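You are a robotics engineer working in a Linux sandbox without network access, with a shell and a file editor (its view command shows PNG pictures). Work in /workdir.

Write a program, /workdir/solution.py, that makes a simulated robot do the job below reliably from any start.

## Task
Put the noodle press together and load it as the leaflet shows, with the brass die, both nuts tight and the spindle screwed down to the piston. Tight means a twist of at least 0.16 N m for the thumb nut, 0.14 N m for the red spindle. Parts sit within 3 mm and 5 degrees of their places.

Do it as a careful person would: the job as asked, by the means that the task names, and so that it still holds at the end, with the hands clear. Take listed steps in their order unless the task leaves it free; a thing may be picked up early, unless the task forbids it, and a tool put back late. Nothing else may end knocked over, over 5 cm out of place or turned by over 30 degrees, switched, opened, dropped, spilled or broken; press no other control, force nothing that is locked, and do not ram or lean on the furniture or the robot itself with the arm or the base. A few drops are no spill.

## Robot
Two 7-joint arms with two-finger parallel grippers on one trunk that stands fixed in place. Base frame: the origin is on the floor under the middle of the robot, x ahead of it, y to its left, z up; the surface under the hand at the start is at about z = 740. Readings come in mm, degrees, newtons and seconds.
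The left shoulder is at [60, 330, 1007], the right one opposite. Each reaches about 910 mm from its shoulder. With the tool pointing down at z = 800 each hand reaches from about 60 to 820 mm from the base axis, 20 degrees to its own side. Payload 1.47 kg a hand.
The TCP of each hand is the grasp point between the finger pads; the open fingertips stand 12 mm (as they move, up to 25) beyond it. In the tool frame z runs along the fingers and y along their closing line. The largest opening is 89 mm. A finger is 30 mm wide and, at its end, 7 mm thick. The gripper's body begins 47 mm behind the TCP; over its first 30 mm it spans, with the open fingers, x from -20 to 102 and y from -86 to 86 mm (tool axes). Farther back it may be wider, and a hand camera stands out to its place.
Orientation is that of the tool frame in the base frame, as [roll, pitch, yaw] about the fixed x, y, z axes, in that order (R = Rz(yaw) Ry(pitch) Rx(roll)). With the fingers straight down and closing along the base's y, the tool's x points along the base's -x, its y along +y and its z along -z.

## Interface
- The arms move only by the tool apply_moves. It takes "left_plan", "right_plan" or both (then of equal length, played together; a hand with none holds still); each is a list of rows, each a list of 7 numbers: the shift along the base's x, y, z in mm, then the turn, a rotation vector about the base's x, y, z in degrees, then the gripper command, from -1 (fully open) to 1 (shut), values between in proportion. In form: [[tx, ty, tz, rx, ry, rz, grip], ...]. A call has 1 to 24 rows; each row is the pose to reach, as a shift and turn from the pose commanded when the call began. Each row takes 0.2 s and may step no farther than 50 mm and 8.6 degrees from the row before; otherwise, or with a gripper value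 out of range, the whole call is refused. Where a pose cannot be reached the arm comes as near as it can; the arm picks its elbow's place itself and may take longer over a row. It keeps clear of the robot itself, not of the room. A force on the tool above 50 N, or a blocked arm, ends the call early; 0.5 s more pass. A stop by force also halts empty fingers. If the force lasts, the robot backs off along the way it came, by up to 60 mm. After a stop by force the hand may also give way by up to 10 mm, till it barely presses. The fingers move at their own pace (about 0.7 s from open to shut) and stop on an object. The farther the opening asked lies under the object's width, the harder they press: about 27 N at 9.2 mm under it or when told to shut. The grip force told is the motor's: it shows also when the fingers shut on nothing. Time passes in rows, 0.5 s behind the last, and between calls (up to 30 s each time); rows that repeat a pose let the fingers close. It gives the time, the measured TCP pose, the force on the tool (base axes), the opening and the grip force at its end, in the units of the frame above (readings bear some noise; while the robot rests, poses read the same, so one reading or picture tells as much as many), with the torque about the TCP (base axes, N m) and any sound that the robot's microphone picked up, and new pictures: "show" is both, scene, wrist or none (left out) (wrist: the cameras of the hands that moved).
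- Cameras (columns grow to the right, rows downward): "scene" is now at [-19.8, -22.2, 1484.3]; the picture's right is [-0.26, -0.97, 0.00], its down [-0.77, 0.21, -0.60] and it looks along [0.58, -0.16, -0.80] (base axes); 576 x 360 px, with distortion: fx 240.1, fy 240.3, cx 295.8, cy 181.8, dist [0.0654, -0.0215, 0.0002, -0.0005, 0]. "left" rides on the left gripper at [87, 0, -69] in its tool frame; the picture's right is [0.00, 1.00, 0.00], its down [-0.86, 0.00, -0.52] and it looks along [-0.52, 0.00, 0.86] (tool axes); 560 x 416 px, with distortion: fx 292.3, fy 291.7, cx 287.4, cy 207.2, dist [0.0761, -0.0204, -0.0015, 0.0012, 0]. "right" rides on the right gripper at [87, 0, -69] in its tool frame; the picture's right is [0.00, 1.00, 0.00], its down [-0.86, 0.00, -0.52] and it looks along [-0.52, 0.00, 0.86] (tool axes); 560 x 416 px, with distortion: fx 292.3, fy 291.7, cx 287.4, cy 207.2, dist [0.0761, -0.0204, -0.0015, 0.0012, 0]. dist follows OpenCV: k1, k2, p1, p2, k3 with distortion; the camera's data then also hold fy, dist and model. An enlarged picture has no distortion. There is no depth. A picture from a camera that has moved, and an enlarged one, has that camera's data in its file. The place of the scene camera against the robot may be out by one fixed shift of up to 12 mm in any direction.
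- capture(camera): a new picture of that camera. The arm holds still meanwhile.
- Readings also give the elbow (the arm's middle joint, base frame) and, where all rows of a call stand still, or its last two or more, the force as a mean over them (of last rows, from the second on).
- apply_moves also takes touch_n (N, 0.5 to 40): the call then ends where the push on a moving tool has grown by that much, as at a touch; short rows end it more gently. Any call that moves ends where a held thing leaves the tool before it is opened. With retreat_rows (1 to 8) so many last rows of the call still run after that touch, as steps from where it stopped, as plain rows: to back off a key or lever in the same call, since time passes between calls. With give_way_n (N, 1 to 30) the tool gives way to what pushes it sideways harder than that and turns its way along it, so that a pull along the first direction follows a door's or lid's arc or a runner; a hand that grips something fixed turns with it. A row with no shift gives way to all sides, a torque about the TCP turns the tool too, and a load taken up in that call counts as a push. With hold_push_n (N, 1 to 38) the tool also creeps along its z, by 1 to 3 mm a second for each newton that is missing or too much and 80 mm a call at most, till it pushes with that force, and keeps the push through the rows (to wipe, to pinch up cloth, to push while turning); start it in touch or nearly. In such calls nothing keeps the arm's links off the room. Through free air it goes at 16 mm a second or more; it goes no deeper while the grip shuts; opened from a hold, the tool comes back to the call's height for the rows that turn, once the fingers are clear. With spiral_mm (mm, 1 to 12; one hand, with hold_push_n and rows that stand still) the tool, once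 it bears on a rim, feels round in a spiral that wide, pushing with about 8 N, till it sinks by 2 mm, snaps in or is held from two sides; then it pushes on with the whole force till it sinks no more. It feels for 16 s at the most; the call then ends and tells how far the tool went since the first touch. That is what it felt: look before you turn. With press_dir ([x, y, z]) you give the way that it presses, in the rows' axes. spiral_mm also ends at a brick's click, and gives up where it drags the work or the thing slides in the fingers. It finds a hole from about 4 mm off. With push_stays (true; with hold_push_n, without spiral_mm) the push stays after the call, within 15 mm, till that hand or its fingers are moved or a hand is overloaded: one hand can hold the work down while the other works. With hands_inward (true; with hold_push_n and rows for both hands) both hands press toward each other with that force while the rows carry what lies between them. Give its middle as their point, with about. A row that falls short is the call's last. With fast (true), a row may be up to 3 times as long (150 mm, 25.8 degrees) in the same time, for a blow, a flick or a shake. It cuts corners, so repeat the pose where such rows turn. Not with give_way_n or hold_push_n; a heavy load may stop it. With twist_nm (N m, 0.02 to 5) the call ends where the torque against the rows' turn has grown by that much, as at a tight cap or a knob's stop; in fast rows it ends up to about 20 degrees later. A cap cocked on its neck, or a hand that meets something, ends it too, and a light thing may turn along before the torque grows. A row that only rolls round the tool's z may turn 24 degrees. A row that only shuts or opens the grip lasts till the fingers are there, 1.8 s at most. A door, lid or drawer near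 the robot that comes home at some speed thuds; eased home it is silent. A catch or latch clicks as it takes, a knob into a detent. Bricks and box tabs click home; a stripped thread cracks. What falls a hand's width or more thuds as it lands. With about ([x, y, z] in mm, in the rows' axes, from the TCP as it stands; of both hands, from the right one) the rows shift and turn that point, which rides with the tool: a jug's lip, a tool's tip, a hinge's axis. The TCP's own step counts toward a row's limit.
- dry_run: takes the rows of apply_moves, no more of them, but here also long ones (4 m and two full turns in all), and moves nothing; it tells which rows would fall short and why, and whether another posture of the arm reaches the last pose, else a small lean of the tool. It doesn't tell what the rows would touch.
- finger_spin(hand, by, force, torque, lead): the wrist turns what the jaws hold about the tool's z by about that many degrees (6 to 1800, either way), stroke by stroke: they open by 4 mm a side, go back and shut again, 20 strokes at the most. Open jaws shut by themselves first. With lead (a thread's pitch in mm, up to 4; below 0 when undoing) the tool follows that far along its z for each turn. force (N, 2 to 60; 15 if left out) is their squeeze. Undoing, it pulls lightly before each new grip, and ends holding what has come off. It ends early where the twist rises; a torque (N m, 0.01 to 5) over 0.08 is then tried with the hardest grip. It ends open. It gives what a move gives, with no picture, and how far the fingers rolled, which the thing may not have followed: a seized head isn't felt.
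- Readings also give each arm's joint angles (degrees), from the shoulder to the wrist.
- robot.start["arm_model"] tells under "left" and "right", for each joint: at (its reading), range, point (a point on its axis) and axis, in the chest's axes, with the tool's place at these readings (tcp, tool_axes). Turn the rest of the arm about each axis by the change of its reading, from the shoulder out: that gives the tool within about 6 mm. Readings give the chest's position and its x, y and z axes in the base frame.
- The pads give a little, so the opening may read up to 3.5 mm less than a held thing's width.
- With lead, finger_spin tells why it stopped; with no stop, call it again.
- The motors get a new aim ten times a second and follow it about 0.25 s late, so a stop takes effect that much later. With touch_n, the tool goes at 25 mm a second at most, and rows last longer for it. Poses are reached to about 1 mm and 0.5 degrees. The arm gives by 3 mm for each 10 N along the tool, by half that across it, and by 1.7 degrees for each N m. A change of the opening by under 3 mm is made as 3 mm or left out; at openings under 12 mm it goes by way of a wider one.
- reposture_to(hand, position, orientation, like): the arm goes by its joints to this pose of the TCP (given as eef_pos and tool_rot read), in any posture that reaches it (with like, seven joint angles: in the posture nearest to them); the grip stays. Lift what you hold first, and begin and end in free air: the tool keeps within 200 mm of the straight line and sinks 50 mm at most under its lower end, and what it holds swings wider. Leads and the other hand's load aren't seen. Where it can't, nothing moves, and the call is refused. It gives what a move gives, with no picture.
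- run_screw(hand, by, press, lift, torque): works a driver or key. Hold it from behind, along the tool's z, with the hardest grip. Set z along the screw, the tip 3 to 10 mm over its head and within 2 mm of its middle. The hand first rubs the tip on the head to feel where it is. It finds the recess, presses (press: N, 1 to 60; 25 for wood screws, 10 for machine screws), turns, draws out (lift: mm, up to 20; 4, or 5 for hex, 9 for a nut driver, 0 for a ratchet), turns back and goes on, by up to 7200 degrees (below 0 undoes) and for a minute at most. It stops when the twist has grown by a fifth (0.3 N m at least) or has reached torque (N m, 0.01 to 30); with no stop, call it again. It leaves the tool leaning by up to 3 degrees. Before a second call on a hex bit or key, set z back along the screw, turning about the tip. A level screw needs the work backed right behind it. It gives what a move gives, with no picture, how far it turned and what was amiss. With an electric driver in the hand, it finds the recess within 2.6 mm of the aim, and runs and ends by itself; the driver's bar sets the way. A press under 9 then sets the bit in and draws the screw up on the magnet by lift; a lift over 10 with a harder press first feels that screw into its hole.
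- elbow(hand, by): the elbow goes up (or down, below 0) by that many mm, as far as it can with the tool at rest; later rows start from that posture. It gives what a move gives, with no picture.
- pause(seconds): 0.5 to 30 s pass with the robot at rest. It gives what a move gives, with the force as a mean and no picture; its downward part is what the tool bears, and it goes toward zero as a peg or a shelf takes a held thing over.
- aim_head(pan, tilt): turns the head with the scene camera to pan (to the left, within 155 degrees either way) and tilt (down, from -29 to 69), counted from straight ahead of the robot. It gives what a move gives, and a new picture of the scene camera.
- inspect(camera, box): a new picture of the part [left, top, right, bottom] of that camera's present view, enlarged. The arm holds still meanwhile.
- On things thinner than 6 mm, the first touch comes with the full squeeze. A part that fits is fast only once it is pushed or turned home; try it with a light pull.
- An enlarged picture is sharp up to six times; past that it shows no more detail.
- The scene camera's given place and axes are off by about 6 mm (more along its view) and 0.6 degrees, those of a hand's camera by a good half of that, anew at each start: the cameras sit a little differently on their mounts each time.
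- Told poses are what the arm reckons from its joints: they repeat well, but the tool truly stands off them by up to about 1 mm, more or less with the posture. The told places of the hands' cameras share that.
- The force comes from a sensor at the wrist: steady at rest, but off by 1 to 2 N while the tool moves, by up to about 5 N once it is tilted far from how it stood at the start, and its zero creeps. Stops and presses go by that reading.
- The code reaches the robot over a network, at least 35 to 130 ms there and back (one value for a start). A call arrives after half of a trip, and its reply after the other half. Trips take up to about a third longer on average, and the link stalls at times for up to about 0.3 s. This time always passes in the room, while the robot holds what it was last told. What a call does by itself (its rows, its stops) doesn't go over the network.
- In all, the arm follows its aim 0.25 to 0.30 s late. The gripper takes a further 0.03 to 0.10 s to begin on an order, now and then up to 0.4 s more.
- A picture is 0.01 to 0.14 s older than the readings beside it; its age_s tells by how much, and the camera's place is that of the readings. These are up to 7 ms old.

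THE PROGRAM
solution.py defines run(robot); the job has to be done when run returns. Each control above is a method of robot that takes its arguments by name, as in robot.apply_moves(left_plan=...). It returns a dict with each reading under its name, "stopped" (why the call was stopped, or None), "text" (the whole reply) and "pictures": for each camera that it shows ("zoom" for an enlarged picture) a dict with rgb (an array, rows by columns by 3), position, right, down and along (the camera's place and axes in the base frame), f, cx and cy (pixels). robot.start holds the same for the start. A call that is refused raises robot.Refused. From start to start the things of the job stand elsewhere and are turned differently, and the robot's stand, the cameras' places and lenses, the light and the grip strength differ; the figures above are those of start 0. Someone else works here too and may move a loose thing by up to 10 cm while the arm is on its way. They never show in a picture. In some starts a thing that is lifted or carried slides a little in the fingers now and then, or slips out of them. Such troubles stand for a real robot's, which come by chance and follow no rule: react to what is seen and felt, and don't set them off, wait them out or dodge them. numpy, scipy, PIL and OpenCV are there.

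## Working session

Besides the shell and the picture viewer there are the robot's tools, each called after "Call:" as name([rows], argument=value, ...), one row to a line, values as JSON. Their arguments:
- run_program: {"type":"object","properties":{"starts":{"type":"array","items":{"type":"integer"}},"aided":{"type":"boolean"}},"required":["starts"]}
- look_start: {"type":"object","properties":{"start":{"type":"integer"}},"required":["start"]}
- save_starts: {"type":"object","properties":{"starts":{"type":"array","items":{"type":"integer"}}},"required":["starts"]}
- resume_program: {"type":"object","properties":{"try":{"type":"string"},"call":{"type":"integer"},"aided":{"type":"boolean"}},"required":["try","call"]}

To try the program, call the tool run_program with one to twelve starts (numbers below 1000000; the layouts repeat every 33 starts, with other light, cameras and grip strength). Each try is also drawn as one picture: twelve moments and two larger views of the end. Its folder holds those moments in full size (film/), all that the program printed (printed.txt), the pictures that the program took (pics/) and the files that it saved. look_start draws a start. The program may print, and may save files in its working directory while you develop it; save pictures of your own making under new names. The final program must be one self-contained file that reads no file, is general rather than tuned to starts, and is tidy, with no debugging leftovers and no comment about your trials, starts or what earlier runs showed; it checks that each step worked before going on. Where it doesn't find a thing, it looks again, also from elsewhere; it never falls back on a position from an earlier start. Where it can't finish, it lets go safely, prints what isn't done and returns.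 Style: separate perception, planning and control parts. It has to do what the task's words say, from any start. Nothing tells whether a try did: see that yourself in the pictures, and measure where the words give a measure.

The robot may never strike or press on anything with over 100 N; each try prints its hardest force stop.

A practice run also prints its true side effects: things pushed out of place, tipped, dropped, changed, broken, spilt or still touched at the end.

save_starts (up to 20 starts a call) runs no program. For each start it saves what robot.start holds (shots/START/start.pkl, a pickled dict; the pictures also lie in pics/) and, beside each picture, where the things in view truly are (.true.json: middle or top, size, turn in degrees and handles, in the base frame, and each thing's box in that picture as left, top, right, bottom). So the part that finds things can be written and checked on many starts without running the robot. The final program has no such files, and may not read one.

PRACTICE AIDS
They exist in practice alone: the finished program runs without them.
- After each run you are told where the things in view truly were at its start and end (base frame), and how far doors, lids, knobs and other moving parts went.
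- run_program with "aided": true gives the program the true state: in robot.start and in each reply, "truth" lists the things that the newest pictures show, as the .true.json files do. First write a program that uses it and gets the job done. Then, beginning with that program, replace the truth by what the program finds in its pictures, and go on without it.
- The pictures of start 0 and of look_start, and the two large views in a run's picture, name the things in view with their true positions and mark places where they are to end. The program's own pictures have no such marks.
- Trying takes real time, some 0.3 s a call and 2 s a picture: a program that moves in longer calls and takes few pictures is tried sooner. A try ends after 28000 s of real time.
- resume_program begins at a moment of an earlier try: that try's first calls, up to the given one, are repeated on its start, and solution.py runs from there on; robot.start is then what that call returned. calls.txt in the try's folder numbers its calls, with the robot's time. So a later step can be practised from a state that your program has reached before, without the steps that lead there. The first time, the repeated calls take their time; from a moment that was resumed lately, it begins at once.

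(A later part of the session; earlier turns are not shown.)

```bash
cd /workdir && sed -n 338,452p src/1_geometry.py; sed -n 1,200p src/2_perception.py
```

```text
    profile = [(0, 0), (19.5, 0), (20.8, 1.5), (20.8, 15.3), (19.5, 17), (9, 17), (9, 34), (0, 34)]
    edges = [ring(20.05, 16.2), ring(20.5, 1.2, 0.7), ring(8.8, 33.2)]
    spots = [patch(circle(15, count=8), z) for z in (0, 17)] + [patch(circle(4, count=3), 34)]
    return Shape("piston", [lathed(profile)], edges, [(0, 20.8, 1, 16, 1.0), (0, 9, 17, 33, 0.4)], spots, "black", tilts=(0, 90, 180))


def model_bar():
    outline = rounded_box(96, 14, 4)
    holes = [circle(7.3)] + [circle(4.8, (x, 0)) for x in (-POST_X, POST_X)]
    edges = [loop(outline, 13.7, 0.7), loop(outline, 0, 0.2), ring(11.9, 16.3), ring(8.1, 17, 0.6), ring(7.2, 16.2, 0.4)]
    edges += [ring(radius, z, 1.5, x) for radius, z in ((4.5, 13.2), (5.3, 14)) for x in (-POST_X, POST_X)]
    spots = [np.array([(x, y, z) for x in (-62, -45, -28, 28, 45, 62)])
             for y, z in ((-7, 14), (7, 14), (0, 0), (-14, 7), (14, 7))]
    return Shape("cross bar", [slab(outline, 0, 14, holes), tube(7.3, 12, 10, 16.6)], edges, (), spots, "steel", 180,
                 (0, 90, 180))


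def model_nut():
    section = Section([(4.1, 0), (9, 0), (9, 7), (15, 7), (15, 16), (14, 17), (4.1, 17)])
    edges = [ring(14.05, 16.9), ring(14.9, 16, 0.3), ring(4.85, 16.9, 1.5), ring(15, 7.2, 0.4), ring(9, 0, 0.5), ring(4.8, 0, 1.0)]
    spots = [patch(circle(9.5, count=8), 17), patch(circle(12, count=8), 7), patch(circle(15, count=8), 12)]
    return Shape("thumb nut", [lambda p: section.distance(np.hypot(p[..., 0], p[..., 1]), p[..., 2])], edges,
                 [(0, 15, 7, 16, 0.5)], spots, "brass", tilts=(0, 180, 90))


SHAFT, KNOB_TOP = 48.0, 65.0


def model_spindle():
    lobes = 1 + 0.065 * np.cos(6 * np.linspace(0, 2 * np.pi, 144, endpoint=False))
    knob, top = circle(22.1 * lobes, count=144), circle(19.7 * lobes, count=144)
    edges = [loop(knob, KNOB_TOP - 3, 0.5), loop(knob, SHAFT + 0.5), loop(top, KNOB_TOP, 0.8), ring(4.5, 0.3, 3.0)]
    solids = [slab(knob, SHAFT, KNOB_TOP - 3), slab(top, SHAFT, KNOB_TOP), lathed([(0, 0), (4.5, 0), (6.9, 3), (6.9, 50), (0, 50)])]
    spots = [patch(circle(14, count=6), z) for z in (SHAFT, KNOB_TOP)] + [patch(knob[::12], 55)]
    return Shape("spindle", solids, edges, [(0, 6.9, 3, SHAFT, 1.0)], spots, "red", 60, (71, 180))


def model_rest():
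    outline = rounded_box(28, 28, 3)
    return Shape("spindle rest", [slab(outline, 0, 30)], [loop(outline, 30), loop(outline, 0, 0.5), ring(8, 30)], (),
                 [patch(circle(18, count=8), 30)], "pine", 90)


def model_board():
    return Shape("dough board", [lathed([(0, 0), (38, 0), (38, 5), (0, 5)])], [ring(38, 5)], (),
                 [patch(circle(r, count=8), 5) for r in (14, 29)], "pine")


def model_leaflet():
    """The leaflet on its easel; it faces -x and its lower edge runs along y."""
    face = pose((0, 0, 1), rotation(Y * -64))
    edges = loop(rounded_box(148.5, 210, 0.5) + (148.5, 0), 0, spacing=8)
    edges = np.hstack([carry(face, edges[:, :3]), edges[:, 3:6] @ face[:3, :3].T, edges[:, 6:]])
    spots = [carry(face, [(u, v, 0) for u in (4, 293) for v in np.linspace(-200, 200, 9)]),
             carry(face, [(u, v, 0) for u in np.linspace(20, 280, 6) for v in (-206, 206)])]
    easel = Section([(0, 0), (180, 0), (180, 266), (135, 266)], step=1.0)
    return Shape("leaflet", [lambda p: np.maximum(easel.distance(p[..., 0], p[..., 2]), np.abs(p[..., 1]) - 210)],
                 [edges], (), spots, "paper", 360)


TABLE_DEPTH = 700.0


def model_table():
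    """The right end of the table top; x runs to the back and y to the left.

    Its solids are the walls behind and beside it and the things of the next work place.
    """
    front, right = -TABLE_DEPTH / 2, -500.0
    edges = loop(np.array([(front, right), (-front, right), (-front, 500), (front, 500)]), 0, spacing=12)
    edges = edges[edges[:, 1] < 499]
    edges[edges[:, 0] < front + 1, 2] = -25
    spots = [(x, y, 0) for x in (front + 20, -front - 25) for y in np.linspace(right + 25, 450, 10)]
    spots += [(x, right + 25, 0) for x in np.linspace(-270, 270, 7)]
    solids = [lambda p: np.minimum(-front - p[..., 0], p[..., 1] - right) + 5, block((front, 740, -50), (-front, 1500, 110))]
    return Shape("table", solids, [edges], (), [np.array(spots)], "teak", 360)


LEAFLET, TABLE = model_leaflet(), model_table()
STAND, DISH, CRADLE, BARREL, DOUGH = model_stand(), model_dish(), model_cradle(), model_barrel(), model_dough()
DIE, STEEL_DIE = model_die("brass die", "brass"), model_die("steel die", "steel")
PISTON, BAR, NUT, SPINDLE, REST, BOARD = model_piston(), model_bar(), model_nut(), model_spindle(), model_rest(), model_board()

# The gripper, in the tool frame.
FULL_OPENING = 89.0
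CAMERA_AT = pose((87, 0, -69), np.array([[0, 1, 0], [-0.8555, 0, -0.5179], [-0.5179, 0, 0.8555]]).T)


def fingertip(opening):
    """How far the fingertips stand beyond the TCP; the linkage swings them forward as they close."""
    return math.sqrt(55.0 ** 2 - (opening / 2 - 9.0) ** 2) - 30.0


def finger_blocks(opening):
    half, tip = opening / 2, fingertip(opening)
    blocks = []
    for side in (-1, 1):
        blocks += [((-15.5, side * half, tip - 38), (15.5, side * (half + 6), tip)),
                   ((-10, side * (half + 6), tip - 50), (10, side * (half + 12.5), tip - 7.5)),
                   ((-15, side * half, tip - 70), (15, side * (half + 20), tip - 38))]
    return blocks


def grip_depth(load, opening):
    """How far in from the pads' borders a thing in the tool frame still bears on them."""
    across, back = (grid.ravel() for grid in np.mgrid[-15:15.1:1.5, 0:30:1.0])
    gaps = [load.distance(np.stack([across, np.full(len(back), side * (opening / 2 - 1)), fingertip(opening) - back], 1)) for side in (-1, 1)]
    return max(np.minimum(15 - np.abs(across), back)[gap < max(gap.min(), 0) + 1.0].max() for gap in gaps)


def fingers_at(tool, opening):
    """Distance function of the two fingers."""
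    solids, back = [block(low, high) for low, high in finger_blocks(opening)], inverse(tool)
    return lambda points: np.min([solid(carry(back, points)) for solid in solids], axis=0)


# ======================================================================================
# Perception
# ======================================================================================

class View:
    """A picture without distortion, and the pose of its camera (x right, y down, z along the view)."""

    def __init__(self, rgb, camera, f, cx, cy):
        self.rgb, self.camera, self.f, self.centre = rgb, camera, f, np.array([cx, cy], float)
        self.tones = np.log(rgb.astype(np.float32) + 6.0)
        self._slopes = self._hues = None

    @classmethod
    def of(cls, picture):
        axes = Rotation.from_matrix(np.stack([picture[k] for k in ("right", "down", "along")], 1)).as_matrix()
        return cls(np.asarray(picture["rgb"]), pose(picture["position"], axes), picture["f"], picture["cx"], picture["cy"])

    @classmethod
    def joined(cls, tiles):
        """One view from enlarged tiles that were taken from the same place."""
        f = tiles[0].f
        corners = np.array([[-t.centre * f / t.f, (t.rgb.shape[1::-1] - t.centre) * f / t.f] for t in tiles])
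        centre, size = -corners[:, 0].min(0), np.ceil(corners[:, 1].max(0) - corners[:, 0].min(0)).astype(int)
        total, weight = np.zeros((size[1], size[0], 3), np.float32), np.zeros((size[1], size[0]), np.float32)
        for tile in tiles:
            scale = f / tile.f
            affine = np.hstack([np.eye(2) * scale, (centre - tile.centre * scale)[:, None]])
            inside = np.pad(np.ones(np.subtract(tile.rgb.shape[:2], 2), np.uint8), 1)
            share = cv2.warpAffine(np.minimum(cv2.distanceTransform(inside, cv2.DIST_L1, 3), 8), affine, tuple(size)) + 1e-6
            total += share[..., None] * cv2.warpAffine(tile.rgb, affine, tuple(size), borderMode=cv2.BORDER_REPLICATE)
            weight += share
        return cls((total / weight[..., None]).astype(np.uint8), tiles[0].camera, f, *centre)

    @property
    def eye(self):
        return self.camera[:3, 3]

    def pixels(self, seen):
        """Pixels of points given in the camera's frame."""
        return self.centre + self.f * seen[..., :2] / np.maximum(seen[..., 2:], 1.0)

    def project(self, points):
        return self.pixels(carry(inverse(self.camera), points))

    def holds(self, pixels, border=3.0):
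        return ((pixels > border) & (pixels < np.subtract(self.rgb.shape[1::-1], border + 1))).all(-1)

    def on_plane(self, pixels, height):
        rays = np.concatenate([(pixels - self.centre) / self.f, np.ones(pixels.shape[:-1] + (1,))], -1) @ self.camera[:3, :3].T
        return self.eye + rays * (height - self.eye[2]) / np.minimum(rays[..., 2:], -1e-3)

    def slopes(self):
        """Gradients of the tones along columns and rows, and the size that counts as a clear edge."""
        if self._slopes is None:
            smooth = cv2.GaussianBlur(self.tones, (0, 0), 1.0)
            du, dv = (cv2.Sobel(smooth, cv2.CV_32F, *order, ksize=3, scale=0.125) for order in ((1, 0), (0, 1)))
            grain = np.median(np.sqrt((du[::3, ::3] ** 2 + dv[::3, ::3] ** 2).sum(-1)))
            self._slopes = du, dv, 0.015 + 1.5 * grain
        return self._slopes

    def edge_field(self, blur):
        """The directions of the edges as doubled angles, spread over some pixels; a clear edge has a size near 1."""
        du, dv, clear = self.slopes()
        uu, vv, uv = ((a * b).sum(-1) for a, b in ((du, du), (dv, dv), (du, dv)))
        edges = cv2.GaussianBlur(np.dstack([uu - vv, 2 * uv]) / (uu + vv + (1.3 * clear) ** 2)[..., None], (0, 0), blur)
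        edges *= 0.8 * math.hypot(blur, 1.0)
        return (edges / np.maximum(np.linalg.norm(edges, axis=-1, keepdims=True), 1.0)).astype(np.float32)

    def hues(self):
        """Redness, blueness and brightness against those of the table's wood, which cancels the light's colour."""
        if self._hues is None:
            red, green, blue = cv2.split(cv2.GaussianBlur(self.tones, (0, 0), 1.0))
            hues = np.dstack([red - green, blue - green, (red + green + blue) / 3])
            some = hues[::4, ::4].reshape(-1, 3)
            wood = some[(np.abs(some[:, 0] - 0.42) < 0.2) & (np.abs(some[:, 1] + 0.5) < 0.22)]
            self._hues = hues - (np.median(wood, axis=0) if len(wood) > 50 else np.float32((0.42, -0.5, 4.3)))
        return self._hues


def sample(image, pixels):
    flat = pixels.reshape(len(pixels), -1, 2).astype(np.float32)
    values = cv2.remap(image, flat[..., 0], flat[..., 1], cv2.INTER_LINEAR, borderMode=cv2.BORDER_REPLICATE)
    return values.reshape(pixels.shape[:-1] + image.shape[2:])


def doubled(along):
    """What View.edge_field holds on edges that run in these directions."""
    return np.stack([along[..., 1] ** 2 - along[..., 0] ** 2, -2 * along[..., 0] * along[..., 1]], -1)


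def thinned(contour, count):
    """So many points of a contour, each standing for the same weight."""
    run = np.cumsum(contour[:, 6])
    return contour[np.searchsorted(run, (np.arange(count) + 0.5) * run[-1] / count)]


# --- fitting a model to the edges of pictures ----------------------------------------------

class EdgeSearch:
    """The edges of a picture that lie across the visible contour of a shape, within a reach in mm."""

    def __init__(self, view, shape, seen_pose, reach, hidden_by=None):
        self.view = view
        eye = inverse(seen_pose)[:3, 3]
        contour = shape.contour(eye)
        contour = contour[view.holds(view.pixels(carry(seen_pose, contour[:, :3])))]
        in_base = view.camera @ seen_pose

        def distance(points):
            own = shape.distance(points)
            return own if hidden_by is None else np.minimum(own, hidden_by(carry(in_base, points)) - 0.2)
        contour = contour[in_sight(contour[:, :3], eye, distance)] if len(contour) else contour
        self.points, self.weights = contour[:, :3], contour[:, 6]
        if len(contour):
            self._measure(contour, seen_pose, reach)

    def _measure(self, contour, seen_pose, reach):
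        view, seen = self.view, carry(seen_pose, self.points)
        self.start = view.pixels(seen)
        along = unit(view.pixels(carry(seen_pose, self.points + 0.1 * contour[:, 3:6])) - self.start)
        self.across = along[:, ::-1] * (1, -1)
        self.pixel = seen[:, 2] / view.f
        half = int(np.clip(reach / np.median(self.pixel), 7, 90))
        steps = np.arange(-half, half + 1.0)
        grid = (self.start[:, None, None] + steps[None, :, None, None] * self.across[:, None, None]
                + np.array([-2.0, 0.0, 2.0])[None, None, :, None] * along[:, None, None])
        du, dv, clear = view.slopes()
        du, dv = sample(du, grid).mean(2), sample(dv, grid).mean(2)
        cross, lengthwise = (np.linalg.norm(du * d[:, None, :1] + dv * d[:, None, 1:], axis=-1) for d in (self.across, along))
        before, here, after = cross[:, :-2], cross[:, 1:-1], cross[:, 2:]
        aligned = here ** 2 / (here ** 2 + 2 * lengthwise[:, 1:-1] ** 2 + 1e-12)
        strength = ((here >= before) & (here > after)) * aligned * here ** 2 / (here ** 2 + clear ** 2)
        fraction = np.clip(0.5 * (before - after) / np.minimum(before - 2 * here + after, -1e-9), -0.5, 0.5)
        strongest = np.argsort(-strength, axis=1)[:, :12]
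        self.strength = np.take_along_axis(strength, strongest, 1)
        self.offsets = np.take_along_axis((steps[1:-1] + fraction) * self.pixel[:, None], strongest, 1)

    def displacement(self, seen_pose):
        """How far each contour point has gone across its edge, in mm."""
        return ((self.view.pixels(carry(seen_pose, self.points)) - self.start) * self.across).sum(1) * self.pixel


class Evidence:
    """The edges near the contours of some shapes, and how those contours move with the numbers that are sought."""

    def __init__(self, sightings, poses_of, numbers, spread, reach):
        self.origin, self.spread = numbers, spread
        searches = [EdgeSearch(view, shape, seen, reach, hidden_by) for (view, shape, hidden_by), seen in zip(sightings, poses_of(numbers))]
        self.enough = sum(len(search.points) for search in searches) >= 12
        if self.enough:
            self.slope = np.stack([np.concatenate([search.displacement(seen) for search, seen in zip(searches, poses_of(numbers + nudge))
                                                   if len(search.points)]) for nudge in 0.05 * np.eye(len(numbers))], 1) / 0.05
            self.strength, self.offsets, self.pixel, self.weights = (
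                np.concatenate([getattr(search, name) for search in searches if len(search.points)]).astype(np.float32)
                for name in ("strength", "offsets", "pixel", "weights"))

    def _matches(self, trials, width):
        ways = self.offsets - ((trials - self.origin) @ self.slope.T).astype(np.float32)[..., None]
        squares = np.minimum((ways / np.maximum(np.float32(width), 0.7 * self.pixel)[:, None]) ** 2, 50)
        return ways, self.strength * np.exp(-0.5 * squares)

    def settle(self, trials, widths):
        """Lets rows of numbers slide to where the contours lie on edges, looking less and less far."""
        for width in np.repeat(widths, 4):
            ways, matches = self._matches(trials, width)
            total = matches.sum(-1) + 1e-9
            weighted = self.slope.T * (self.weights * total / (total + 0.3))[:, None] / (4 * max(width, 0.4) ** 2)
            pull = weighted @ ((matches * ways).sum(-1) / total)[..., None] - (trials / self.spread ** 2)[..., None]
            trials = trials + np.linalg.solve(weighted @ self.slope + np.diag(self.spread ** -2), pull)[..., 0]
        return trials

    def support(self, trials, width=0.45):
        """The share of the contours that lies on edges."""
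        return self._matches(trials, width)[1].max(-1) @ self.weights / self.weights.sum()


def fit_edges(sightings, poses_of, spread, reach=7.0, fine=0.3, starts=60):
    """Finds the numbers for which the models lie on the edges seen, and the share of their contours that then does.

    sightings: (view, shape, distance function of what may hide it); poses_of(numbers): each shape's pose in its
    camera's frame; spread: how far from zero each number is expected; reach: how far a contour may be off, in mm.
    """
    spread = np.asarray(spread, float)
    zero = np.zeros(len(spread))
    rough = Evidence(sightings, poses_of, zero, spread, reach)
    if not rough.enough:
        return zero, 0.0

    def doubt(numbers):
        return 0.004 * ((numbers / spread) ** 2).sum(-1)
    trials = np.random.default_rng(0).normal(size=(starts, len(spread))) * spread * np.linspace(0, 1.4, starts)[:, None]
    trials[::3] = rough.settle(trials[::3], (reach / 3, reach / 5))
    trials = rough.settle(trials, (reach / 8, reach / 14))
    merits, results = rough.support(trials, max(reach / 14, 0.45)) - doubt(trials), [(zero, 0.0)]
    least = merits.max() - 0.08
    while merits.max() > least and len(results) < 4:
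        numbers = trials[merits.argmax()]
        merits[np.abs((trials - numbers) @ rough.slope.T).mean(1) < reach / 14] = -1
        for widths in np.geomspace(max(reach / 8, fine), fine, 4).reshape(2, 2):
```

```bash
cd /workdir && sed -n 1,300p src/3_planning.py
```

```text
# ======================================================================================
# Planning
# ======================================================================================

SIDES = ("left", "right")
SHOULDERS = {"left": np.array([60.0, 330.0, 1007.0]), "right": np.array([60.0, -330.0, 1007.0])}
UPPER_ARM, UPPER_CRANK = math.hypot(52.5, 293.0), math.atan2(52.5, 293.0)
FOREARM, FOREARM_CRANK = math.hypot(77.5, 342.5), math.atan2(77.5, 342.5)
WRIST_BACK, WRIST_ASIDE = 247.0, 76.0
HOVER, LIFT = 75.0, 40.0


def other_side(side):
    return SIDES[1 - SIDES.index(side)]


class Postures:
    """The elbow-up postures of an arm for an array of tool poses."""

    def __init__(self, side, tools):
        self.side, axis = side, tools[..., :3, 2]
        flange = tools[..., :3, 3] - WRIST_BACK * axis - SHOULDERS[side]
        aside = unit(axis * dot(flange, axis)[..., None] - flange)
        for _ in range(5):
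            wrist = flange + WRIST_ASIDE * aside
            self.reach = np.linalg.norm(wrist, axis=-1)
            span, along = np.clip(self.reach, 100, UPPER_ARM + FOREARM - 0.1)[..., None], unit(wrist)
            hinge = unit(np.cross(Z, along))
            ahead = (span ** 2 + UPPER_ARM ** 2 - FOREARM ** 2) / (2 * span)
            elbow = ahead * along + np.sqrt(UPPER_ARM ** 2 - ahead ** 2) * np.cross(along, hinge)
            link = unit(wrist - elbow)
            forearm = math.cos(FOREARM_CRANK) * link + math.sin(FOREARM_CRANK) * np.cross(hinge, link)
            wrist_hinge = unit(np.cross(forearm, axis))
            aside = np.cross(wrist_hinge, axis)
        upper = np.arctan2(dot(elbow, np.cross(hinge, Z)), elbow[..., 2]) - UPPER_CRANK
        bend = np.arccos(np.clip(dot(unit(elbow), link), -1, 1)) + UPPER_CRANK + FOREARM_CRANK
        self.joints = np.degrees(np.stack([
            np.arctan2(along[..., 1], along[..., 0]), upper, 0 * upper, bend,
            np.arctan2(dot(np.cross(hinge, wrist_hinge), forearm), dot(hinge, wrist_hinge)),
            np.arccos(np.clip(dot(forearm, axis), -1, 1)),
            np.arctan2(-dot(tools[..., :3, 0], wrist_hinge), -dot(tools[..., :3, 0], aside))], -1))
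        self.elbow, self.wrist, self.forearm = elbow + SHOULDERS[side], wrist + SHOULDERS[side], forearm

    @property
    def readings(self):
        """The joint angles as the robot counts them: the left arm mirrors the right."""
        return self.joints * ((-1, 1, -1, 1, -1, 1, -1) if self.side == "left" else 1)

    def strain(self, slack=0.0):
        """A cost for coming near the arm's limits, infinite beyond them; slack widens them a little."""
        swivel, _, _, _, twist, bend, roll = np.moveaxis(self.joints, -1, 0)
        inward = swivel if self.side == "right" else -swivel
        loads = [(self.reach, 590, 638, 5), (-self.reach, -290, -200, 20), (np.abs(roll), 85, 135, 12), (inward, 50, 85, 5),
                 (np.abs(twist), 30, 115, 15), (-bend, -38, -18, 2), (bend, 120, 150, 10)]
        return sum(np.where(value > limit + slack * spare, np.inf, 2 * (np.maximum(value - easy, 0) / (limit - easy)) ** 2)
                   for value, easy, limit, spare in loads)

    def balls(self):
        """Centres and radii of balls that cover the arm from the elbow to the wrist."""
        centres = [self.elbow] + [self.wrist - self.forearm * back for back in range(0, 301, 50)]
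        return np.stack(centres, -2), np.array([75.0, 70, 70, 60, 55, 55, 55, 60])


@functools.lru_cache(None)
def gripper_balls(opening):
    """Centres and radii of balls that cover the gripper, in the tool frame; the first ten are its fingertips."""
    half, tip, linkage = opening / 2, fingertip(opening), 32 + 36 * opening / FULL_OPENING
    balls = [(x, side * (half + 3), tip - back, 3.2) for back in (3, 9, 16, 24, 32) for side in (-1, 1) for x in (-12.5, -6, 0, 6, 12.5)]
    for side in (-1, 1):
        balls += [(x, side * (half + 6.5), tip - back, 6.5) for x in (-4, 4) for back in (14, 22, 30)]
        balls += [(x, side * (half + 10), tip - back, 14) for x in (-4, 4) for back in (46, 60)]
        balls += [(0, side * linkage * share, -62, 22) for share in (0.3, 0.65, 1.0)]
        balls += [(0, side * 24, z, 30) for z in (-72, -95)] + [(0, side * 14, z, 40) for z in (-115, -145)]
    balls += [(-40, 0, -88, 20), (-40, 0, -108, 20), (87, 0, -69, 21)]
    balls += [(80 - 47 * share, 0, -80 - 40 * share, 11) for share in np.linspace(0, 1, 6)]
    balls += [(0, 0, z, 52) for z in (-190, -220, -250)]
    return np.array(balls)[:, :3], np.array(balls)[:, 3]


def gripper_at(tools, opening):
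    centres, radii = gripper_balls(round(opening))
    return carry(tools, centres), radii


def arm_balls(side, tools, opening, load=None):
    """The balls of a hand, its arm and what it holds."""
    sets = [gripper_at(tools, opening), Postures(side, tools).balls()]
    if load is not None:
        sets.append((carry(tools, load.skin[::2]), np.zeros(len(load.skin[::2]))))
    return np.concatenate([centres for centres, _ in sets], -2), np.concatenate([radii for _, radii in sets])


def gap_between(balls, others):
    """The least gap between two sets of balls; the first may be an array of sets."""
    spans = cdist(balls[0].reshape(-1, 3), others[0].reshape(-1, 3)) - np.resize(others[1], others[0].size // 3)
    return (spans.min(1).reshape(balls[0].shape[:-1]) - balls[1]).min(-1)


class Scene:
    """What is known of the room: the table with its walls, and the things on it."""

    ROOMY = 30.0

    def __init__(self, table, things):
        self.table, self.things = table, things

    def of(self, shape):
        return [thing for thing in self.things if thing.shape is shape]

    def gaps(self, centres, radii, skip=()):
        """The least gap between sets of balls and the table top, the walls and each thing, along the last axis."""
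        radii = np.broadcast_to(radii, centres.shape[:-1])
        gaps = [(centres[..., 2] - radii).min(-1) - TABLE_Z, (self.table.distance(centres) - radii).min(-1) - 10.0]
        for thing in self.things:
            if thing not in skip:
                size = thing.shape.radius + self.ROOMY + (100.0 if thing.shape is LEAFLET else 0.0)
                offsets = centres - thing.centre
                near = np.einsum("...i,...i", offsets, offsets) < (size + radii) ** 2
                if near.any():
                    gap = np.full(near.shape, self.ROOMY)
                    gap[near] = thing.distance(centres[near]) - radii[near]
                    gaps.append(gap.min(-1))
        return np.minimum(np.stack(gaps, -1), self.ROOMY)

    def hand_gap(self, side, tools, opening, load=None, other_arm=None):
        """The least gap to anything for each pose of a hand, its arm and what it holds."""
        balls = arm_balls(side, tools, opening, load)
        gap = self.gaps(*balls).min(-1)
        return gap if other_arm is None else np.minimum(gap, gap_between(balls, other_arm))

    def on_table(self, points, border=0.0):
        local = carry(inverse(self.table.frame), points)
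        return bool((local[..., 0] > border - TABLE_DEPTH / 2).all() and (self.table.distance(points) > border).all())


def crowding(gaps):
    """A cost for narrow gaps, summed over the last axis."""
    return np.where(gaps < 1.0, np.inf, 2.0 * np.exp(-np.maximum(gaps, 0) / 4.0)).sum(-1)


# --- grips -----------------------------------------------------------------------------------

# Where the pads can bear on a shape: a frame whose y is the closing line, the stretch of its z that they can
# touch, the width there, and a cost.
Pinch = collections.namedtuple("Pinch", "frame low high width cost")
PINCHES = {
    DISH: [Pinch(pose((0, 42.2, 32), rotation(X * -8)), -7, 6, 6.5, 0), Pinch(pose(), 0, 6, 54, 2)],
    CRADLE: [Pinch(pose((0, 28.8, 0)), 1, 15, 18.5, 0.3), Pinch(pose(), 1, 15, 76, 0)],
    DIE: [Pinch(pose(), 8, 19, 57, 0)],
    BARREL: [Pinch(pose(), 1, 69, 48, 0), Pinch(pose((22.5, 0, 35), rotation(X * 90)), -7, 7, 70, 3)],
    DOUGH: [Pinch(pose(), 41, 51, 39.4, 0), Pinch(pose(), 2, 14, 39.4, 3)],
    PISTON: [Pinch(pose(), 18, 33, 18, 0), Pinch(pose(), 2, 15, 41.6, 1), Pinch(pose((0, 0, 17), rotation(X * 90)), -8, 8, 34, 3)],
    BAR: [Pinch(pose((x, 0, 0)), 0, 14, 28, abs(x) / 20) for x in (0, -32, 32)] + [Pinch(pose((32, 0, 7), rotation(X * 90)), -14, 14, 14, 3)],
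    NUT: [Pinch(pose(), 7.5, 16, 29.6, 0), Pinch(pose(), 0, 6.5, 18, 2), Pinch(pose((0, 0, 8.5), rotation(X * 90)), -9, 9, 17, 3)],
    SPINDLE: [Pinch(pose(), 49, 62, 42, 0), Pinch(pose(), 4, 42, 14, 0)],
}
PITCHES = sorted({*range(-180, 180, 15), -37, -22, -10, -5, 5, 10, 22, 37})
Grip = collections.namedtuple("Grip", "frame width cost family")


def roomy_opening(width):
    return min(width + 14.0, FULL_OPENING)


@functools.lru_cache(None)
def grips_of(shape):
    """All ways to hold a shape, as tool poses in its frame; the members of a family differ only by a small shift."""
    grips = []
    for number, pinch in enumerate(PINCHES[shape]):
        heights = np.arange(pinch.low + 0.25, pinch.high, 0.5)
        line = carry(pinch.frame, heights[:, None] * Z)
        for pitch, flip in itertools.product(PITCHES, (0, 180)):
            attitude = pinch.frame @ pose(Z * heights.mean(), rotation(Y * pitch) @ rotation(X * 180) @ rotation(Z * flip))
            for aside, depth in itertools.product((0, -8, 8), np.arange(-18, 22.1, 2.0)):
                tool = attitude @ pose((aside, 0, depth - fingertip(pinch.width)))
                on_pad = carry(inverse(tool), line) - Z * fingertip(pinch.width)
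                borne = 0.5 * ((np.abs(on_pad[:, 0]) < 13) & (on_pad[:, 2] < -1) & (on_pad[:, 2] > -34)).sum()
                if borne >= 4 and (aside == 0 or abs(wrap(2 * pitch)) > 20):
                    cost = pinch.cost + 16 / min(borne, 22) + 0.03 * abs(aside) + 0.01 * abs(depth - 8)
                    grips.append(Grip(tool, pinch.width, cost, (number, pitch, flip)))
    free = []
    for grip in grips:
        centres, radii = gripper_at(np.array([grip.frame, backed(grip.frame, 15), backed(grip.frame, 35)]), roomy_opening(grip.width))
        closed, _ = gripper_at(grip.frame, grip.width)
        free.append((shape.distance(centres) - radii).min() > 1.0 and (shape.distance(closed) - radii).min() > -1.5)
    return [grip for grip, ok in zip(grips, free) if ok]


def symmetries(shape, spacing=15):
    """Turns that leave a shape the same to the fingers."""
    return np.array([turn(Z * yaw) for yaw in range(0, 360, 180 if shape.period == 180 else spacing)])


def rolled_like(frame, like):
    """A frame turned about its own z so that it differs least from another."""
    across = frame[:3, :3].T @ like[:3, :3]
    return frame @ turn(Z * math.degrees(math.atan2(across[1, 0] - across[0, 1], across[0, 0] + across[1, 1])))


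def nearest_twin(shape, frame, like):
    """Of the frames in which a shape looks the same, the one that is turned least against another."""
    if not shape.period:
        return rolled_like(frame, like)
    yaw = bearing(frame[:3, :3].T @ rolled_like(frame, like)[:3, 0])
    return frame @ turn(Z * shape.period * round(yaw / shape.period))


class Holds:
    """The ways for each hand to hold a shape at a frame, coming along the tool's axis and leaving with it by a shift.

    The same holds serve to take a thing and, the other way round, to put it. upright weighs the tool's tilt;
    a threaded thing is best held so that the hand can go on to turn it clockwise; slack (0 to 1) gives up margins;
    spacing is the angle between the holds around a round thing.
    """

    def __init__(self, scene, shape, frame, shift, skip=(), grips=None, upright=1.0, threaded=False, slack=0.0, spacing=15):
        self.scene, self.shape, self.shift, self.skip, self.grips = scene, shape, shift, skip, grips or grips_of(shape)
        self.threaded, self.slack = threaded, slack
        self.frames = frame @ symmetries(shape, spacing)
        self.tools = tools = self.frames[None] @ np.array([grip.frame for grip in self.grips])[:, None]
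        tips = np.array([gripper_balls(round(grip.width))[0][:10] for grip in self.grips])
        tilts = np.degrees(np.arccos(np.clip(-tools[..., 2, 2], -1, 1)))
        live = tilts < 80
        self.floor = np.full(live.shape, np.inf)
        self.floor[live] = self._crowding(carry(tools[live], tips[np.nonzero(live)[0]])[:, None], 3.2)
        live = np.isfinite(self.floor)
        self.costs, self._exact = {}, {}
        for side in SIDES:
            there = Postures(side, tools[live])
            strain = np.max([there.strain(slack), Postures(side, shifted(tools[live], shift)).strain(slack),
                             Postures(side, backed(tools[live], HOVER)).strain(0.5 + slack)], axis=0)
            self.costs[side] = np.full(live.shape, np.inf)
            self.costs[side][live] = (strain + upright * (tilts[live] / 25) ** 2 + (there.reach / 900) ** 2
                                      + ((there.joints[:, 6] + 90 * threaded) / 200) ** 2)

    def _crowding(self, centres, radii, share=1.0):
        """The cost of the narrowest gaps on ways of sets of balls."""
        return crowding(self.scene.gaps(centres, radii, self.skip).min(1) * share + 3.0 * self.slack)

    def shun(self, tries):
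        """Makes holds dearer by how often they have been tried, counted by hand and family."""
        for side in SIDES:
            self.costs[side] += np.array([[0.7 * tries[side, grip.family] ** 2] for grip in self.grips])
        return self

    def bounds(self, side):
        """For each grip and frame, a cost that the hold can't go under."""
        return self.costs[side] + self.floor

    def exact(self, side, number):
        """The costs of the holds with one grip, for each of the frames in which the shape looks the same."""
        if (side, number) not in self._exact:
            costs = self._exact[side, number] = self.costs[side][number].copy()
            live = np.isfinite(costs)
            if live.any():
                tools, width = self.tools[number, live], self.grips[number].width
                coming = np.stack([backed(tools, way) for way in np.linspace(0, HOVER, 5)], 1)
                leaving = np.stack([shifted(tools, shift) for shift in np.linspace(0, self.shift, 2 + int(length(self.shift) / 20))], 1)
                arm = Postures(side, np.concatenate([coming[:, ::4], leaving[:, -1:]], 1))
                costs[live] += self._crowding(*arm.balls(), 0.5) + np.maximum(
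                    self._crowding(*gripper_at(coming, roomy_opening(width))), self._crowding(*gripper_at(leaving, width)))
        return self._exact[side, number]

    def best(self, side, number):
        costs = self.exact(side, number)
        if self.threaded:
            costs = costs + np.mean([np.minimum(np.roll(costs, 1 + count), 20) for count in range(len(costs) // 6)], axis=0) / 2
        return costs.min(), self.frames[costs.argmin()]


Carry = collections.namedtuple("Carry", "cost side grip frames")


def best_carries(ends, sides=SIDES, count=1):
    """The cheapest ways to hold a shape with one grip at each of the given Holds, at most one per hand and family."""
    grips, queue = ends[0].grips, []
    for side in sides:
        bounds = sum(holds.bounds(side).min(1) for holds in ends) + [grip.cost for grip in grips]
        queue += [(bounds[number], side, number) for number in np.flatnonzero(np.isfinite(bounds))]
    found, tries = {}, collections.Counter()
    for bound, side, number in sorted(queue):
        if sum(way.cost <= bound for way in found.values()) >= count:
            break
        key = side, grips[number].family
        tries[key] += 1
        if tries[key] <= 6:
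            costs, frames = zip(*[holds.best(side, number) for holds in ends])
            cost = grips[number].cost + sum(costs)
            if cost < (found[key].cost if key in found else np.inf):
                found[key] = Carry(cost, side, grips[number], frames)
    return sorted(found.values(), key=lambda way: way.cost)[:count]


def free_spots(scene, shape, tilt, skip, count, near=None):
    """Frames in which a shape can be laid on the table, with room around it, and near a point or within both hands' reach."""
    places = np.array(list(itertools.product(range(320, 800, 30), range(-520, 600, 30))), float)
    yaws = shape.yaws(tilt, 45 if tilt % 180 else 30)
    frames = np.array([shape.resting(tilt, yaw, place) for place in places for yaw in yaws])
```

```bash
cd /workdir && sed -n 301,600p src/3_planning.py
```

```text
    skin = carry(frames, shape.skin[::3])
    room = scene.gaps(skin, 35.0, skip)[:, 1:].min(1) + 35.0
    room[carry(inverse(scene.table.frame), skin)[..., 0].min(1) < 35 - TABLE_DEPTH / 2] = 0
    reach = np.max([np.linalg.norm(skin.mean(1) - point, axis=1) for point in (SHOULDERS.values() if near is None else [near])], axis=0)
    merits, spots = np.where(room > 14, room - reach / 4, -np.inf), []
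    while len(spots) < count and np.isfinite(merits.max()):
        best = merits.argmax()
        spots.append(frames[best])
        apart = np.linalg.norm(skin - skin[best], axis=-1).max(1)
        merits[apart < 110] = -np.inf
    return spots


Relay = collections.namedtuple("Relay", "cost take")


def plan_relay(scene, picks, puts):
    """How a thing is first taken to a spot on the table, from where a hand can put it, or at least take it better."""
    shape, relays, no_way_on = picks.shape, [], 60.0
    for tilt in {shape.tilts[0], min(shape.tilts, key=lambda tilt: abs(tilt - lean(picks.frames[0])))}:
        for count, spot in enumerate(free_spots(scene, shape, tilt, picks.skip, 14)):
            if count >= 5 and any(relay.cost < no_way_on for relay in relays):
                break
            there = Holds(puts.scene, shape, spot, Z * LIFT, picks.skip, slack=picks.slack)
            for take in best_carries([picks, there]):
                onward = min((way.cost for way in best_carries([there, puts])), default=no_way_on)
                relays.append(Relay(take.cost + onward, take))
    return min(relays, key=lambda relay: relay.cost, default=None)


Strokes = collections.namedtuple("Strokes", "cost side grip frame angle")


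def plan_strokes(holds):
    """The hand, grip, first frame and angle of the strokes that turn a thing clockwise on its thread."""
    angles = np.arange(0, 181, 360 // len(holds.frames))

    def stroke_costs(costs):
        worst = np.maximum.accumulate(np.stack([np.roll(costs, count, -1) for count in range(len(angles))], -1), -1)
        return worst[..., 1:] + 400 / angles[1:]
    queue = [(bound + grip.cost, side, number) for side in SIDES
             for number, (grip, bound) in enumerate(zip(holds.grips, stroke_costs(holds.bounds(side)).min((1, 2)))) if grip.family[0] == 0]
    best = Strokes(np.inf, *[None] * 4)
    for bound, side, number in sorted(queue)[:80]:
        if bound < best.cost:
            costs = stroke_costs(holds.exact(side, number)) + holds.grips[number].cost
            first, count = np.unravel_index(costs.argmin(), costs.shape)
            if costs.min() < best.cost:
                best = Strokes(costs.min(), side, holds.grips[number], holds.frames[first], angles[count + 1])
    if best.side is None:
        raise Trouble(f"no hand can turn the {holds.shape.name}")
    return best


def free_turn(scene, side, tool, centre, opening):
    """How far a hand can turn clockwise about an upright axis."""
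    tools = np.array([turned_about(tool, centre, Z * -angle) for angle in range(10, 181, 10)])
    free = np.isfinite(Postures(side, tools).strain()) & (scene.hand_gap(side, tools, opening) > 2.0)
    return 10.0 * np.cumprod(free).sum()


Handover = collections.namedtuple("Handover", "cost take put second meeting")


def plan_handover(scene, picks, puts):
    """How one hand takes a thing and passes it to the other, which can put it; second is that one's pose on the thing."""
    pairs = [(take, put) for side in SIDES for take in best_carries([picks], [side], 14)
             for put in best_carries([puts], [other_side(side)], 6)]
    best = None
    for take, put in sorted(pairs, key=lambda pair: pair[0].cost + pair[1].cost):
        if best and take.cost + put.cost + 1.0 > best.cost:
            break
        first, seconds = take.grip.frame, symmetries(picks.shape) @ put.grip.frame
        leaving = gripper_at(np.array([backed(first, way) for way in (0, 15, 35)]), roomy_opening(take.grip.width))
        coming = gripper_at(np.stack([backed(seconds, way) for way in (0, 15, 35, HOVER)], 1), roomy_opening(put.grip.width))
        gaps = np.minimum(gap_between(coming, gripper_at(first, take.grip.width)).min(1),
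                          gap_between(gripper_at(seconds, put.grip.width), leaving))
        for number in np.argsort(-gaps)[:4]:
            if gaps[number] > 2.5:
                cost, meeting = plan_meeting(scene, picks.skip, take.side, first, seconds[number])
                cost += take.cost + put.cost + 2 * crowding(gaps[number:number + 1])
                if cost < (best.cost if best else np.inf):
                    best = Handover(cost, take, put, seconds[number], meeting)
    return best


@functools.lru_cache(None)
def meeting_poses(side):
    """Poses in front of the robot in which a hand may take something from the other."""
    inward = -1 if side == "left" else 1
    return tool_of(side, list(itertools.product((360, 440, 520), range(-210, 211, 70), (900, 980, 1060),
                                                inward * np.arange(0, 76, 25), (-25, 0, 25), range(-120, 121, 30))))


def plan_meeting(scene, skip, giver, first, second):
    """The cost and the thing's frame where two hands with these poses on it can meet."""
    frames = meeting_poses(other_side(giver)) @ inverse(second)
    holders = ((giver, first), (other_side(giver), second))
    costs = (frames[:, 2, 3] - 900) / 100
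    for side, grip in holders:
        live = np.isfinite(costs)
        costs[live] += np.maximum(*[Postures(side, backed(frames[live] @ grip, way)).strain() for way in (0, HOVER)])
    for number in np.argsort(costs)[:min(150, np.isfinite(costs).sum())]:
        tools = [np.array([backed(frames[number] @ grip, way) for way in (0, HOVER)]) for _, grip in holders]
        arms = [arm_balls(side, each, 60) for (side, _), each in zip(holders, tools)]
        if (min(scene.gaps(*arm, skip).min() for arm in arms) >= scene.ROOMY
                and gap_between(*[Postures(side, each).balls() for (side, _), each in zip(holders, tools)]).min() > 40):
            return costs[number], frames[number]
    return np.inf, None


def plan_fetch(scene, picks, puts):
    """The best way to get a thing into a hand that can put it: a Carry, a Relay, a Handover, or None."""
    if not best_carries([picks]):
        return None
    plans = [(way.cost, way) for way in best_carries([picks, puts])]
    for planner, good_enough, extra in ((plan_relay, 18, 2), (plan_handover, 32, 10)):
        if all(cost > good_enough for cost, _ in plans):
            plans += [(plan.cost + extra, plan) for plan in [planner(scene, picks, puts)] if plan]
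    trace("plans", picks.shape.name, [(type(p).__name__, round(c, 1), getattr(p, "take", p).side, getattr(p, "take", p).grip.family) for c, p in plans])
    return min(plans, key=lambda pair: pair[0], default=(None, None))[1]


Drag = collections.namedtuple("Drag", "cost take shift")


def plan_touch(scene, side, thing, shift):
    """The best way to set the corner of the shut fingertips on a thing's top and to move them by a shift."""
    points = [np.append((thing.centre + way * unit(shift))[:2], thing.skin[:, 2].max()) for way in (0, 30)]
    point, tools = points[int(thing.distance(points[0]) > 9)], []
    for azimuth, pitch in itertools.product(range(0, 360, 10), (-55, -45, -35, -25, 25, 35, 45, 55)):
        axes = rotation(Z * azimuth) @ rotation(Y * (180 + pitch))
        tools.append(pose(point, axes) @ pose((15 * np.sign(axes[2, 0]), 0, -fingertip(0))))
    tools = np.array(tools)
    ways = np.stack([shifted(tools, part) for part in np.linspace(0, shift, 6)] + [backed(tools, HOVER), shifted(tools, shift + Z * LIFT)], 1)
    costs = Postures(side, ways).strain(0.5).max(1) + crowding(scene.gaps(*arm_balls(side, ways, roomy_opening(0)), [thing]).min(1) - 3)
    return Carry(costs.min(), side, Grip(inverse(thing.frame) @ tools[costs.argmin()], 0.0, 0.0, None), [thing.frame])


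def plan_drag(scene, thing):
    """How a flat thing that no hand can take is drawn over the table, best of all to where a hand can."""
    drags = []
    for side, heading, way in itertools.product(SIDES, (0, -25, 25, -50, 50), (40, 80, 120, 160, 200)):
        shift = way * rotation(Z * heading) @ unit((SHOULDERS[side] - thing.centre) * (1, 1, 0))
        room = scene.gaps(thing.skin + np.linspace(0, shift, 12)[:, None], 0.0, [thing])[:, 1:].min(1)
        if thing.skin[:, 2].max() < TABLE_Z + 32 and room.min() > min(room[0] - 1, 10) and scene.on_table(thing.skin + shift, 20):
            take = plan_touch(scene, side, thing, shift)
            if np.isfinite(take.cost):
                picks = best_carries([Holds(scene, thing.shape, shifted(thing.frame, shift), Z * LIFT, [thing])])
                distance = min(length(thing.centre + shift - shoulder) for shoulder in SHOULDERS.values())
                drags.append(Drag(take.cost + (picks[0].cost + way / 100 if picks else distance / 10), take, shift))
    trace("drags", [(d.take.side, np.round(d.shift), round(d.cost, 1)) for d in sorted(drags, key=lambda drag: drag.cost)[:4]])
    return min(drags, key=lambda drag: drag.cost, default=None)


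def viewpoints(scene, side, target, distances):
    """Free tool poses from which a hand's camera looks at a point, and their costs."""
    tools, costs = [], []
    for distance, slant, azimuth, roll in itertools.product(distances, (15, 32, 50), range(0, 360, 30), range(0, 360, 30)):
        axes = rotation(Z * azimuth) @ rotation(Y * (180 - slant)) @ rotation(Z * roll)
        tools.append(pose(target - distance * axes[:, 2], axes) @ inverse(CAMERA_AT))
        costs.append(2 * math.log(distance / distances[0]) + (angle_between(tools[-1][:3, 2], -Z) / 35) ** 2)
    tools = np.array(tools)
    costs = costs + Postures(side, tools).strain()
    live = np.flatnonzero(costs < 6)
    live = live[(scene.hand_gap(side, shifted(tools[live], Z * -25), FULL_OPENING) >= scene.ROOMY) & (tools[live, 2, 3] > TABLE_Z + 130)]
    return tools[live], costs[live]


def varied(tools, costs, count):
    """Some cheap poses that are turned far against each other."""
    chosen = [costs.argmin()]
    while len(chosen) < count:
        apart = 3 - np.einsum("aij,bij->ab", tools[:, :3, :3], tools[chosen, :3, :3])
        chosen.append((4 * np.sqrt(np.maximum(apart.min(1), 0)) - costs).argmax())
    return tools[chosen]


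# --- routes ----------------------------------------------------------------------------------

def stance_of(side, tool):
    """A tool pose as place, tilt against the arm's direction, and roll of the wrist; mixing stances never overwinds it."""
    axis = rotation(Z * -bearing(tool[:3, 3] - SHOULDERS[side])) @ tool[:3, 2]
    return np.concatenate([tool[:3, 3], swing(-Z, axis)[:2], Postures(side, tool).joints[6:]])


def tool_of(side, stance):
    """The tool pose of a stance, or of each in an array."""
    stance = np.asarray(stance, float)
    outward = stance[..., :3] - SHOULDERS[side]
    tool = np.tile(np.eye(4), stance.shape[:-1] + (1, 1))
    tool[..., :3, 3] = stance[..., :3]
    tool[..., :3, :3] = (Rotation.from_rotvec(Z * np.arctan2(outward[..., 1:2], outward[..., :1]))
                         * Rotation.from_rotvec(stance[..., 3:] * (1, 1, 0), degrees=True)).as_matrix() @ rotation(X * 180)
    roll = stance[..., 5:] - Postures(side, tool).joints[..., 6:]
    tool[..., :3, :3] = tool[..., :3, :3] @ Rotation.from_rotvec(Z * roll, degrees=True).as_matrix()
    return tool


def poses_along(side, route, step, turn_step, eased=False):
    """Tool poses along a route of stances, without its start; eased ones lie closer together at each corner."""
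    stances = []
    for start, end in zip(route, route[1:]):
        shares = np.linspace(0, 1, 40)
        axes = tool_of(side, start + np.outer(shares, end - start))[:, :3, :3]
        turns = np.linalg.norm(rotation_vector(axes[1:] @ np.swapaxes(axes[:-1], 1, 2)), axis=1)
        run = np.append(0, np.maximum(turns / turn_step, length(end[:3] - start[:3]) * shares[1] / step).cumsum())
        if run[-1] > 0.01:
            speeds = np.ones(math.ceil(run[-1]) + 2 * eased)
            if eased:
                speeds = np.minimum(np.minimum(speeds.cumsum(), speeds.cumsum()[::-1]) / 2.5, 1.0)
            stances += list(start + np.outer(np.interp(speeds.cumsum() / speeds.sum(), run / run[-1], shares), end - start))
    return tool_of(side, stances or route[-1:])


def within_reach(side, stance):
    """A stance drawn towards the shoulder until the arm reaches it."""
    inward = np.append(unit((SHOULDERS[side] - stance[:3]) * (1, 1, 0)), (0, 0, 0))
    return stance + inward * 1.3 * max(Postures(side, tool_of(side, stance)).reach - 630, 0)


def plain_routes(side, first, last, lowest):
    """Routes of stances that rise, cross and sink, some by way of the robot's side; the shortest first."""
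    routes = [[first, last]] if length(first[:3] - last[:3]) < 60 or min(first[2], last[2]) > lowest else []
    middle, upright = (first + last) / 2, np.array([1, 1, 1, 0.6, 0.3, 1])
    inward = np.append(unit((SHOULDERS[side] - middle[:3]) * (1, 1, 0)), (0, 0, 0))
    for height in np.arange(max(lowest, min(first[2], last[2])), 1200, 30):
        a, b, via = (within_reach(side, np.concatenate([stance[:2], [height], stance[3:]])) if stance[2] < height else stance
                     for stance in (first, last, middle))
        routes += [[first, a, b, last], [first, a, a * upright, b * upright, b, last]]
        for way in (110, 220):
            routes += [[first, a, via + way * inward, b, last], [first, a, a + way * inward, b + way * inward, b, last],
                       [first, a, a * upright + way * inward, b * upright + way * inward, b, last]]

    def effort(route):
        steps = np.diff(np.array(route)[:, :3], axis=0)
        return np.linalg.norm(steps, axis=1).sum() + np.abs(steps[:, 2]).sum() / 2
    return sorted(routes, key=effort)


def winding_route(first, last, lowest, is_free):
    """Grows free legs from either end towards random stances until they meet; gives None if they don't."""
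    scale, random = np.array([1, 1, 1, 3, 3, 1.5]), np.random.default_rng(0)
    low, high = np.minimum(first, last) - (250, 200, 0, 25, 25, 50), np.maximum(first, last) + (40, 200, 250, 25, 25, 50)
    low[2] = max(low[2], lowest)
    trees = [[first]], [[last]]

    def nearest(tree, stance):
        return min(tree, key=lambda branch: length((branch[-1] - stance) * scale))
    for count in range(500):
        aim = random.uniform(low, high)
        branch = nearest(trees[count % 2], aim)
        end = branch[-1] + (aim - branch[-1]) * min(1.0, 100 / length((aim - branch[-1]) * scale))
        if is_free([branch[-1], end]):
            trees[count % 2].append(branch + [end])
            rest = nearest(trees[1 - count % 2], end)
            if is_free([end, rest[-1]]):
                route = (branch + [end] + rest[::-1])[::-1 if count % 2 else 1]
                for index in range(len(route) - 2, 0, -1):
                    if is_free([route[index - 1], route[index + 1]]):
                        del route[index]
                return route
    return None


def plan_route(scene, side, start, end, opening, load=None, other_arm=None):
    """Stances through which a hand goes from one tool pose to another in free air, as low and direct as it can."""
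    first, last = stance_of(side, start), stance_of(side, end)
    at_ends = scene.hand_gap(side, np.array([start, end]), opening, load, other_arm)
    lowest = TABLE_Z + (115.0 if load is None else 82.0 + max(load.skin[:, 2].max(), 25.0))

    def is_free(route, margin=9.0):
        tools = poses_along(side, route, 14, 6)
        ways = [np.linalg.norm(tools[:, :3, 3] - stance[:3], axis=1) for stance in (first, last)]
        needed = np.minimum(margin, np.minimum(*[gap - 1.5 + 0.1 * way for gap, way in zip(at_ends, ways)]))
        postures = Postures(side, np.concatenate([[tool_of(side, route[0])], tools]))
        return (np.isfinite(postures.strain(1.0)[1:][ways[0] > 40]).all() and np.abs(np.diff(postures.joints, axis=0)).max() < 25
                and (scene.hand_gap(side, tools, opening, load, other_arm) > needed).all())
    for margin, route in itertools.product((22.0, 9.0), plain_routes(side, first, last, lowest)):
        if is_free(route, margin):
            return route
    route = winding_route(first, last, lowest, is_free)
    trace("winding", route and np.round(route))
    if route is None:
        raise Trouble(f"there is no free way for the {side} hand")
    return route
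```

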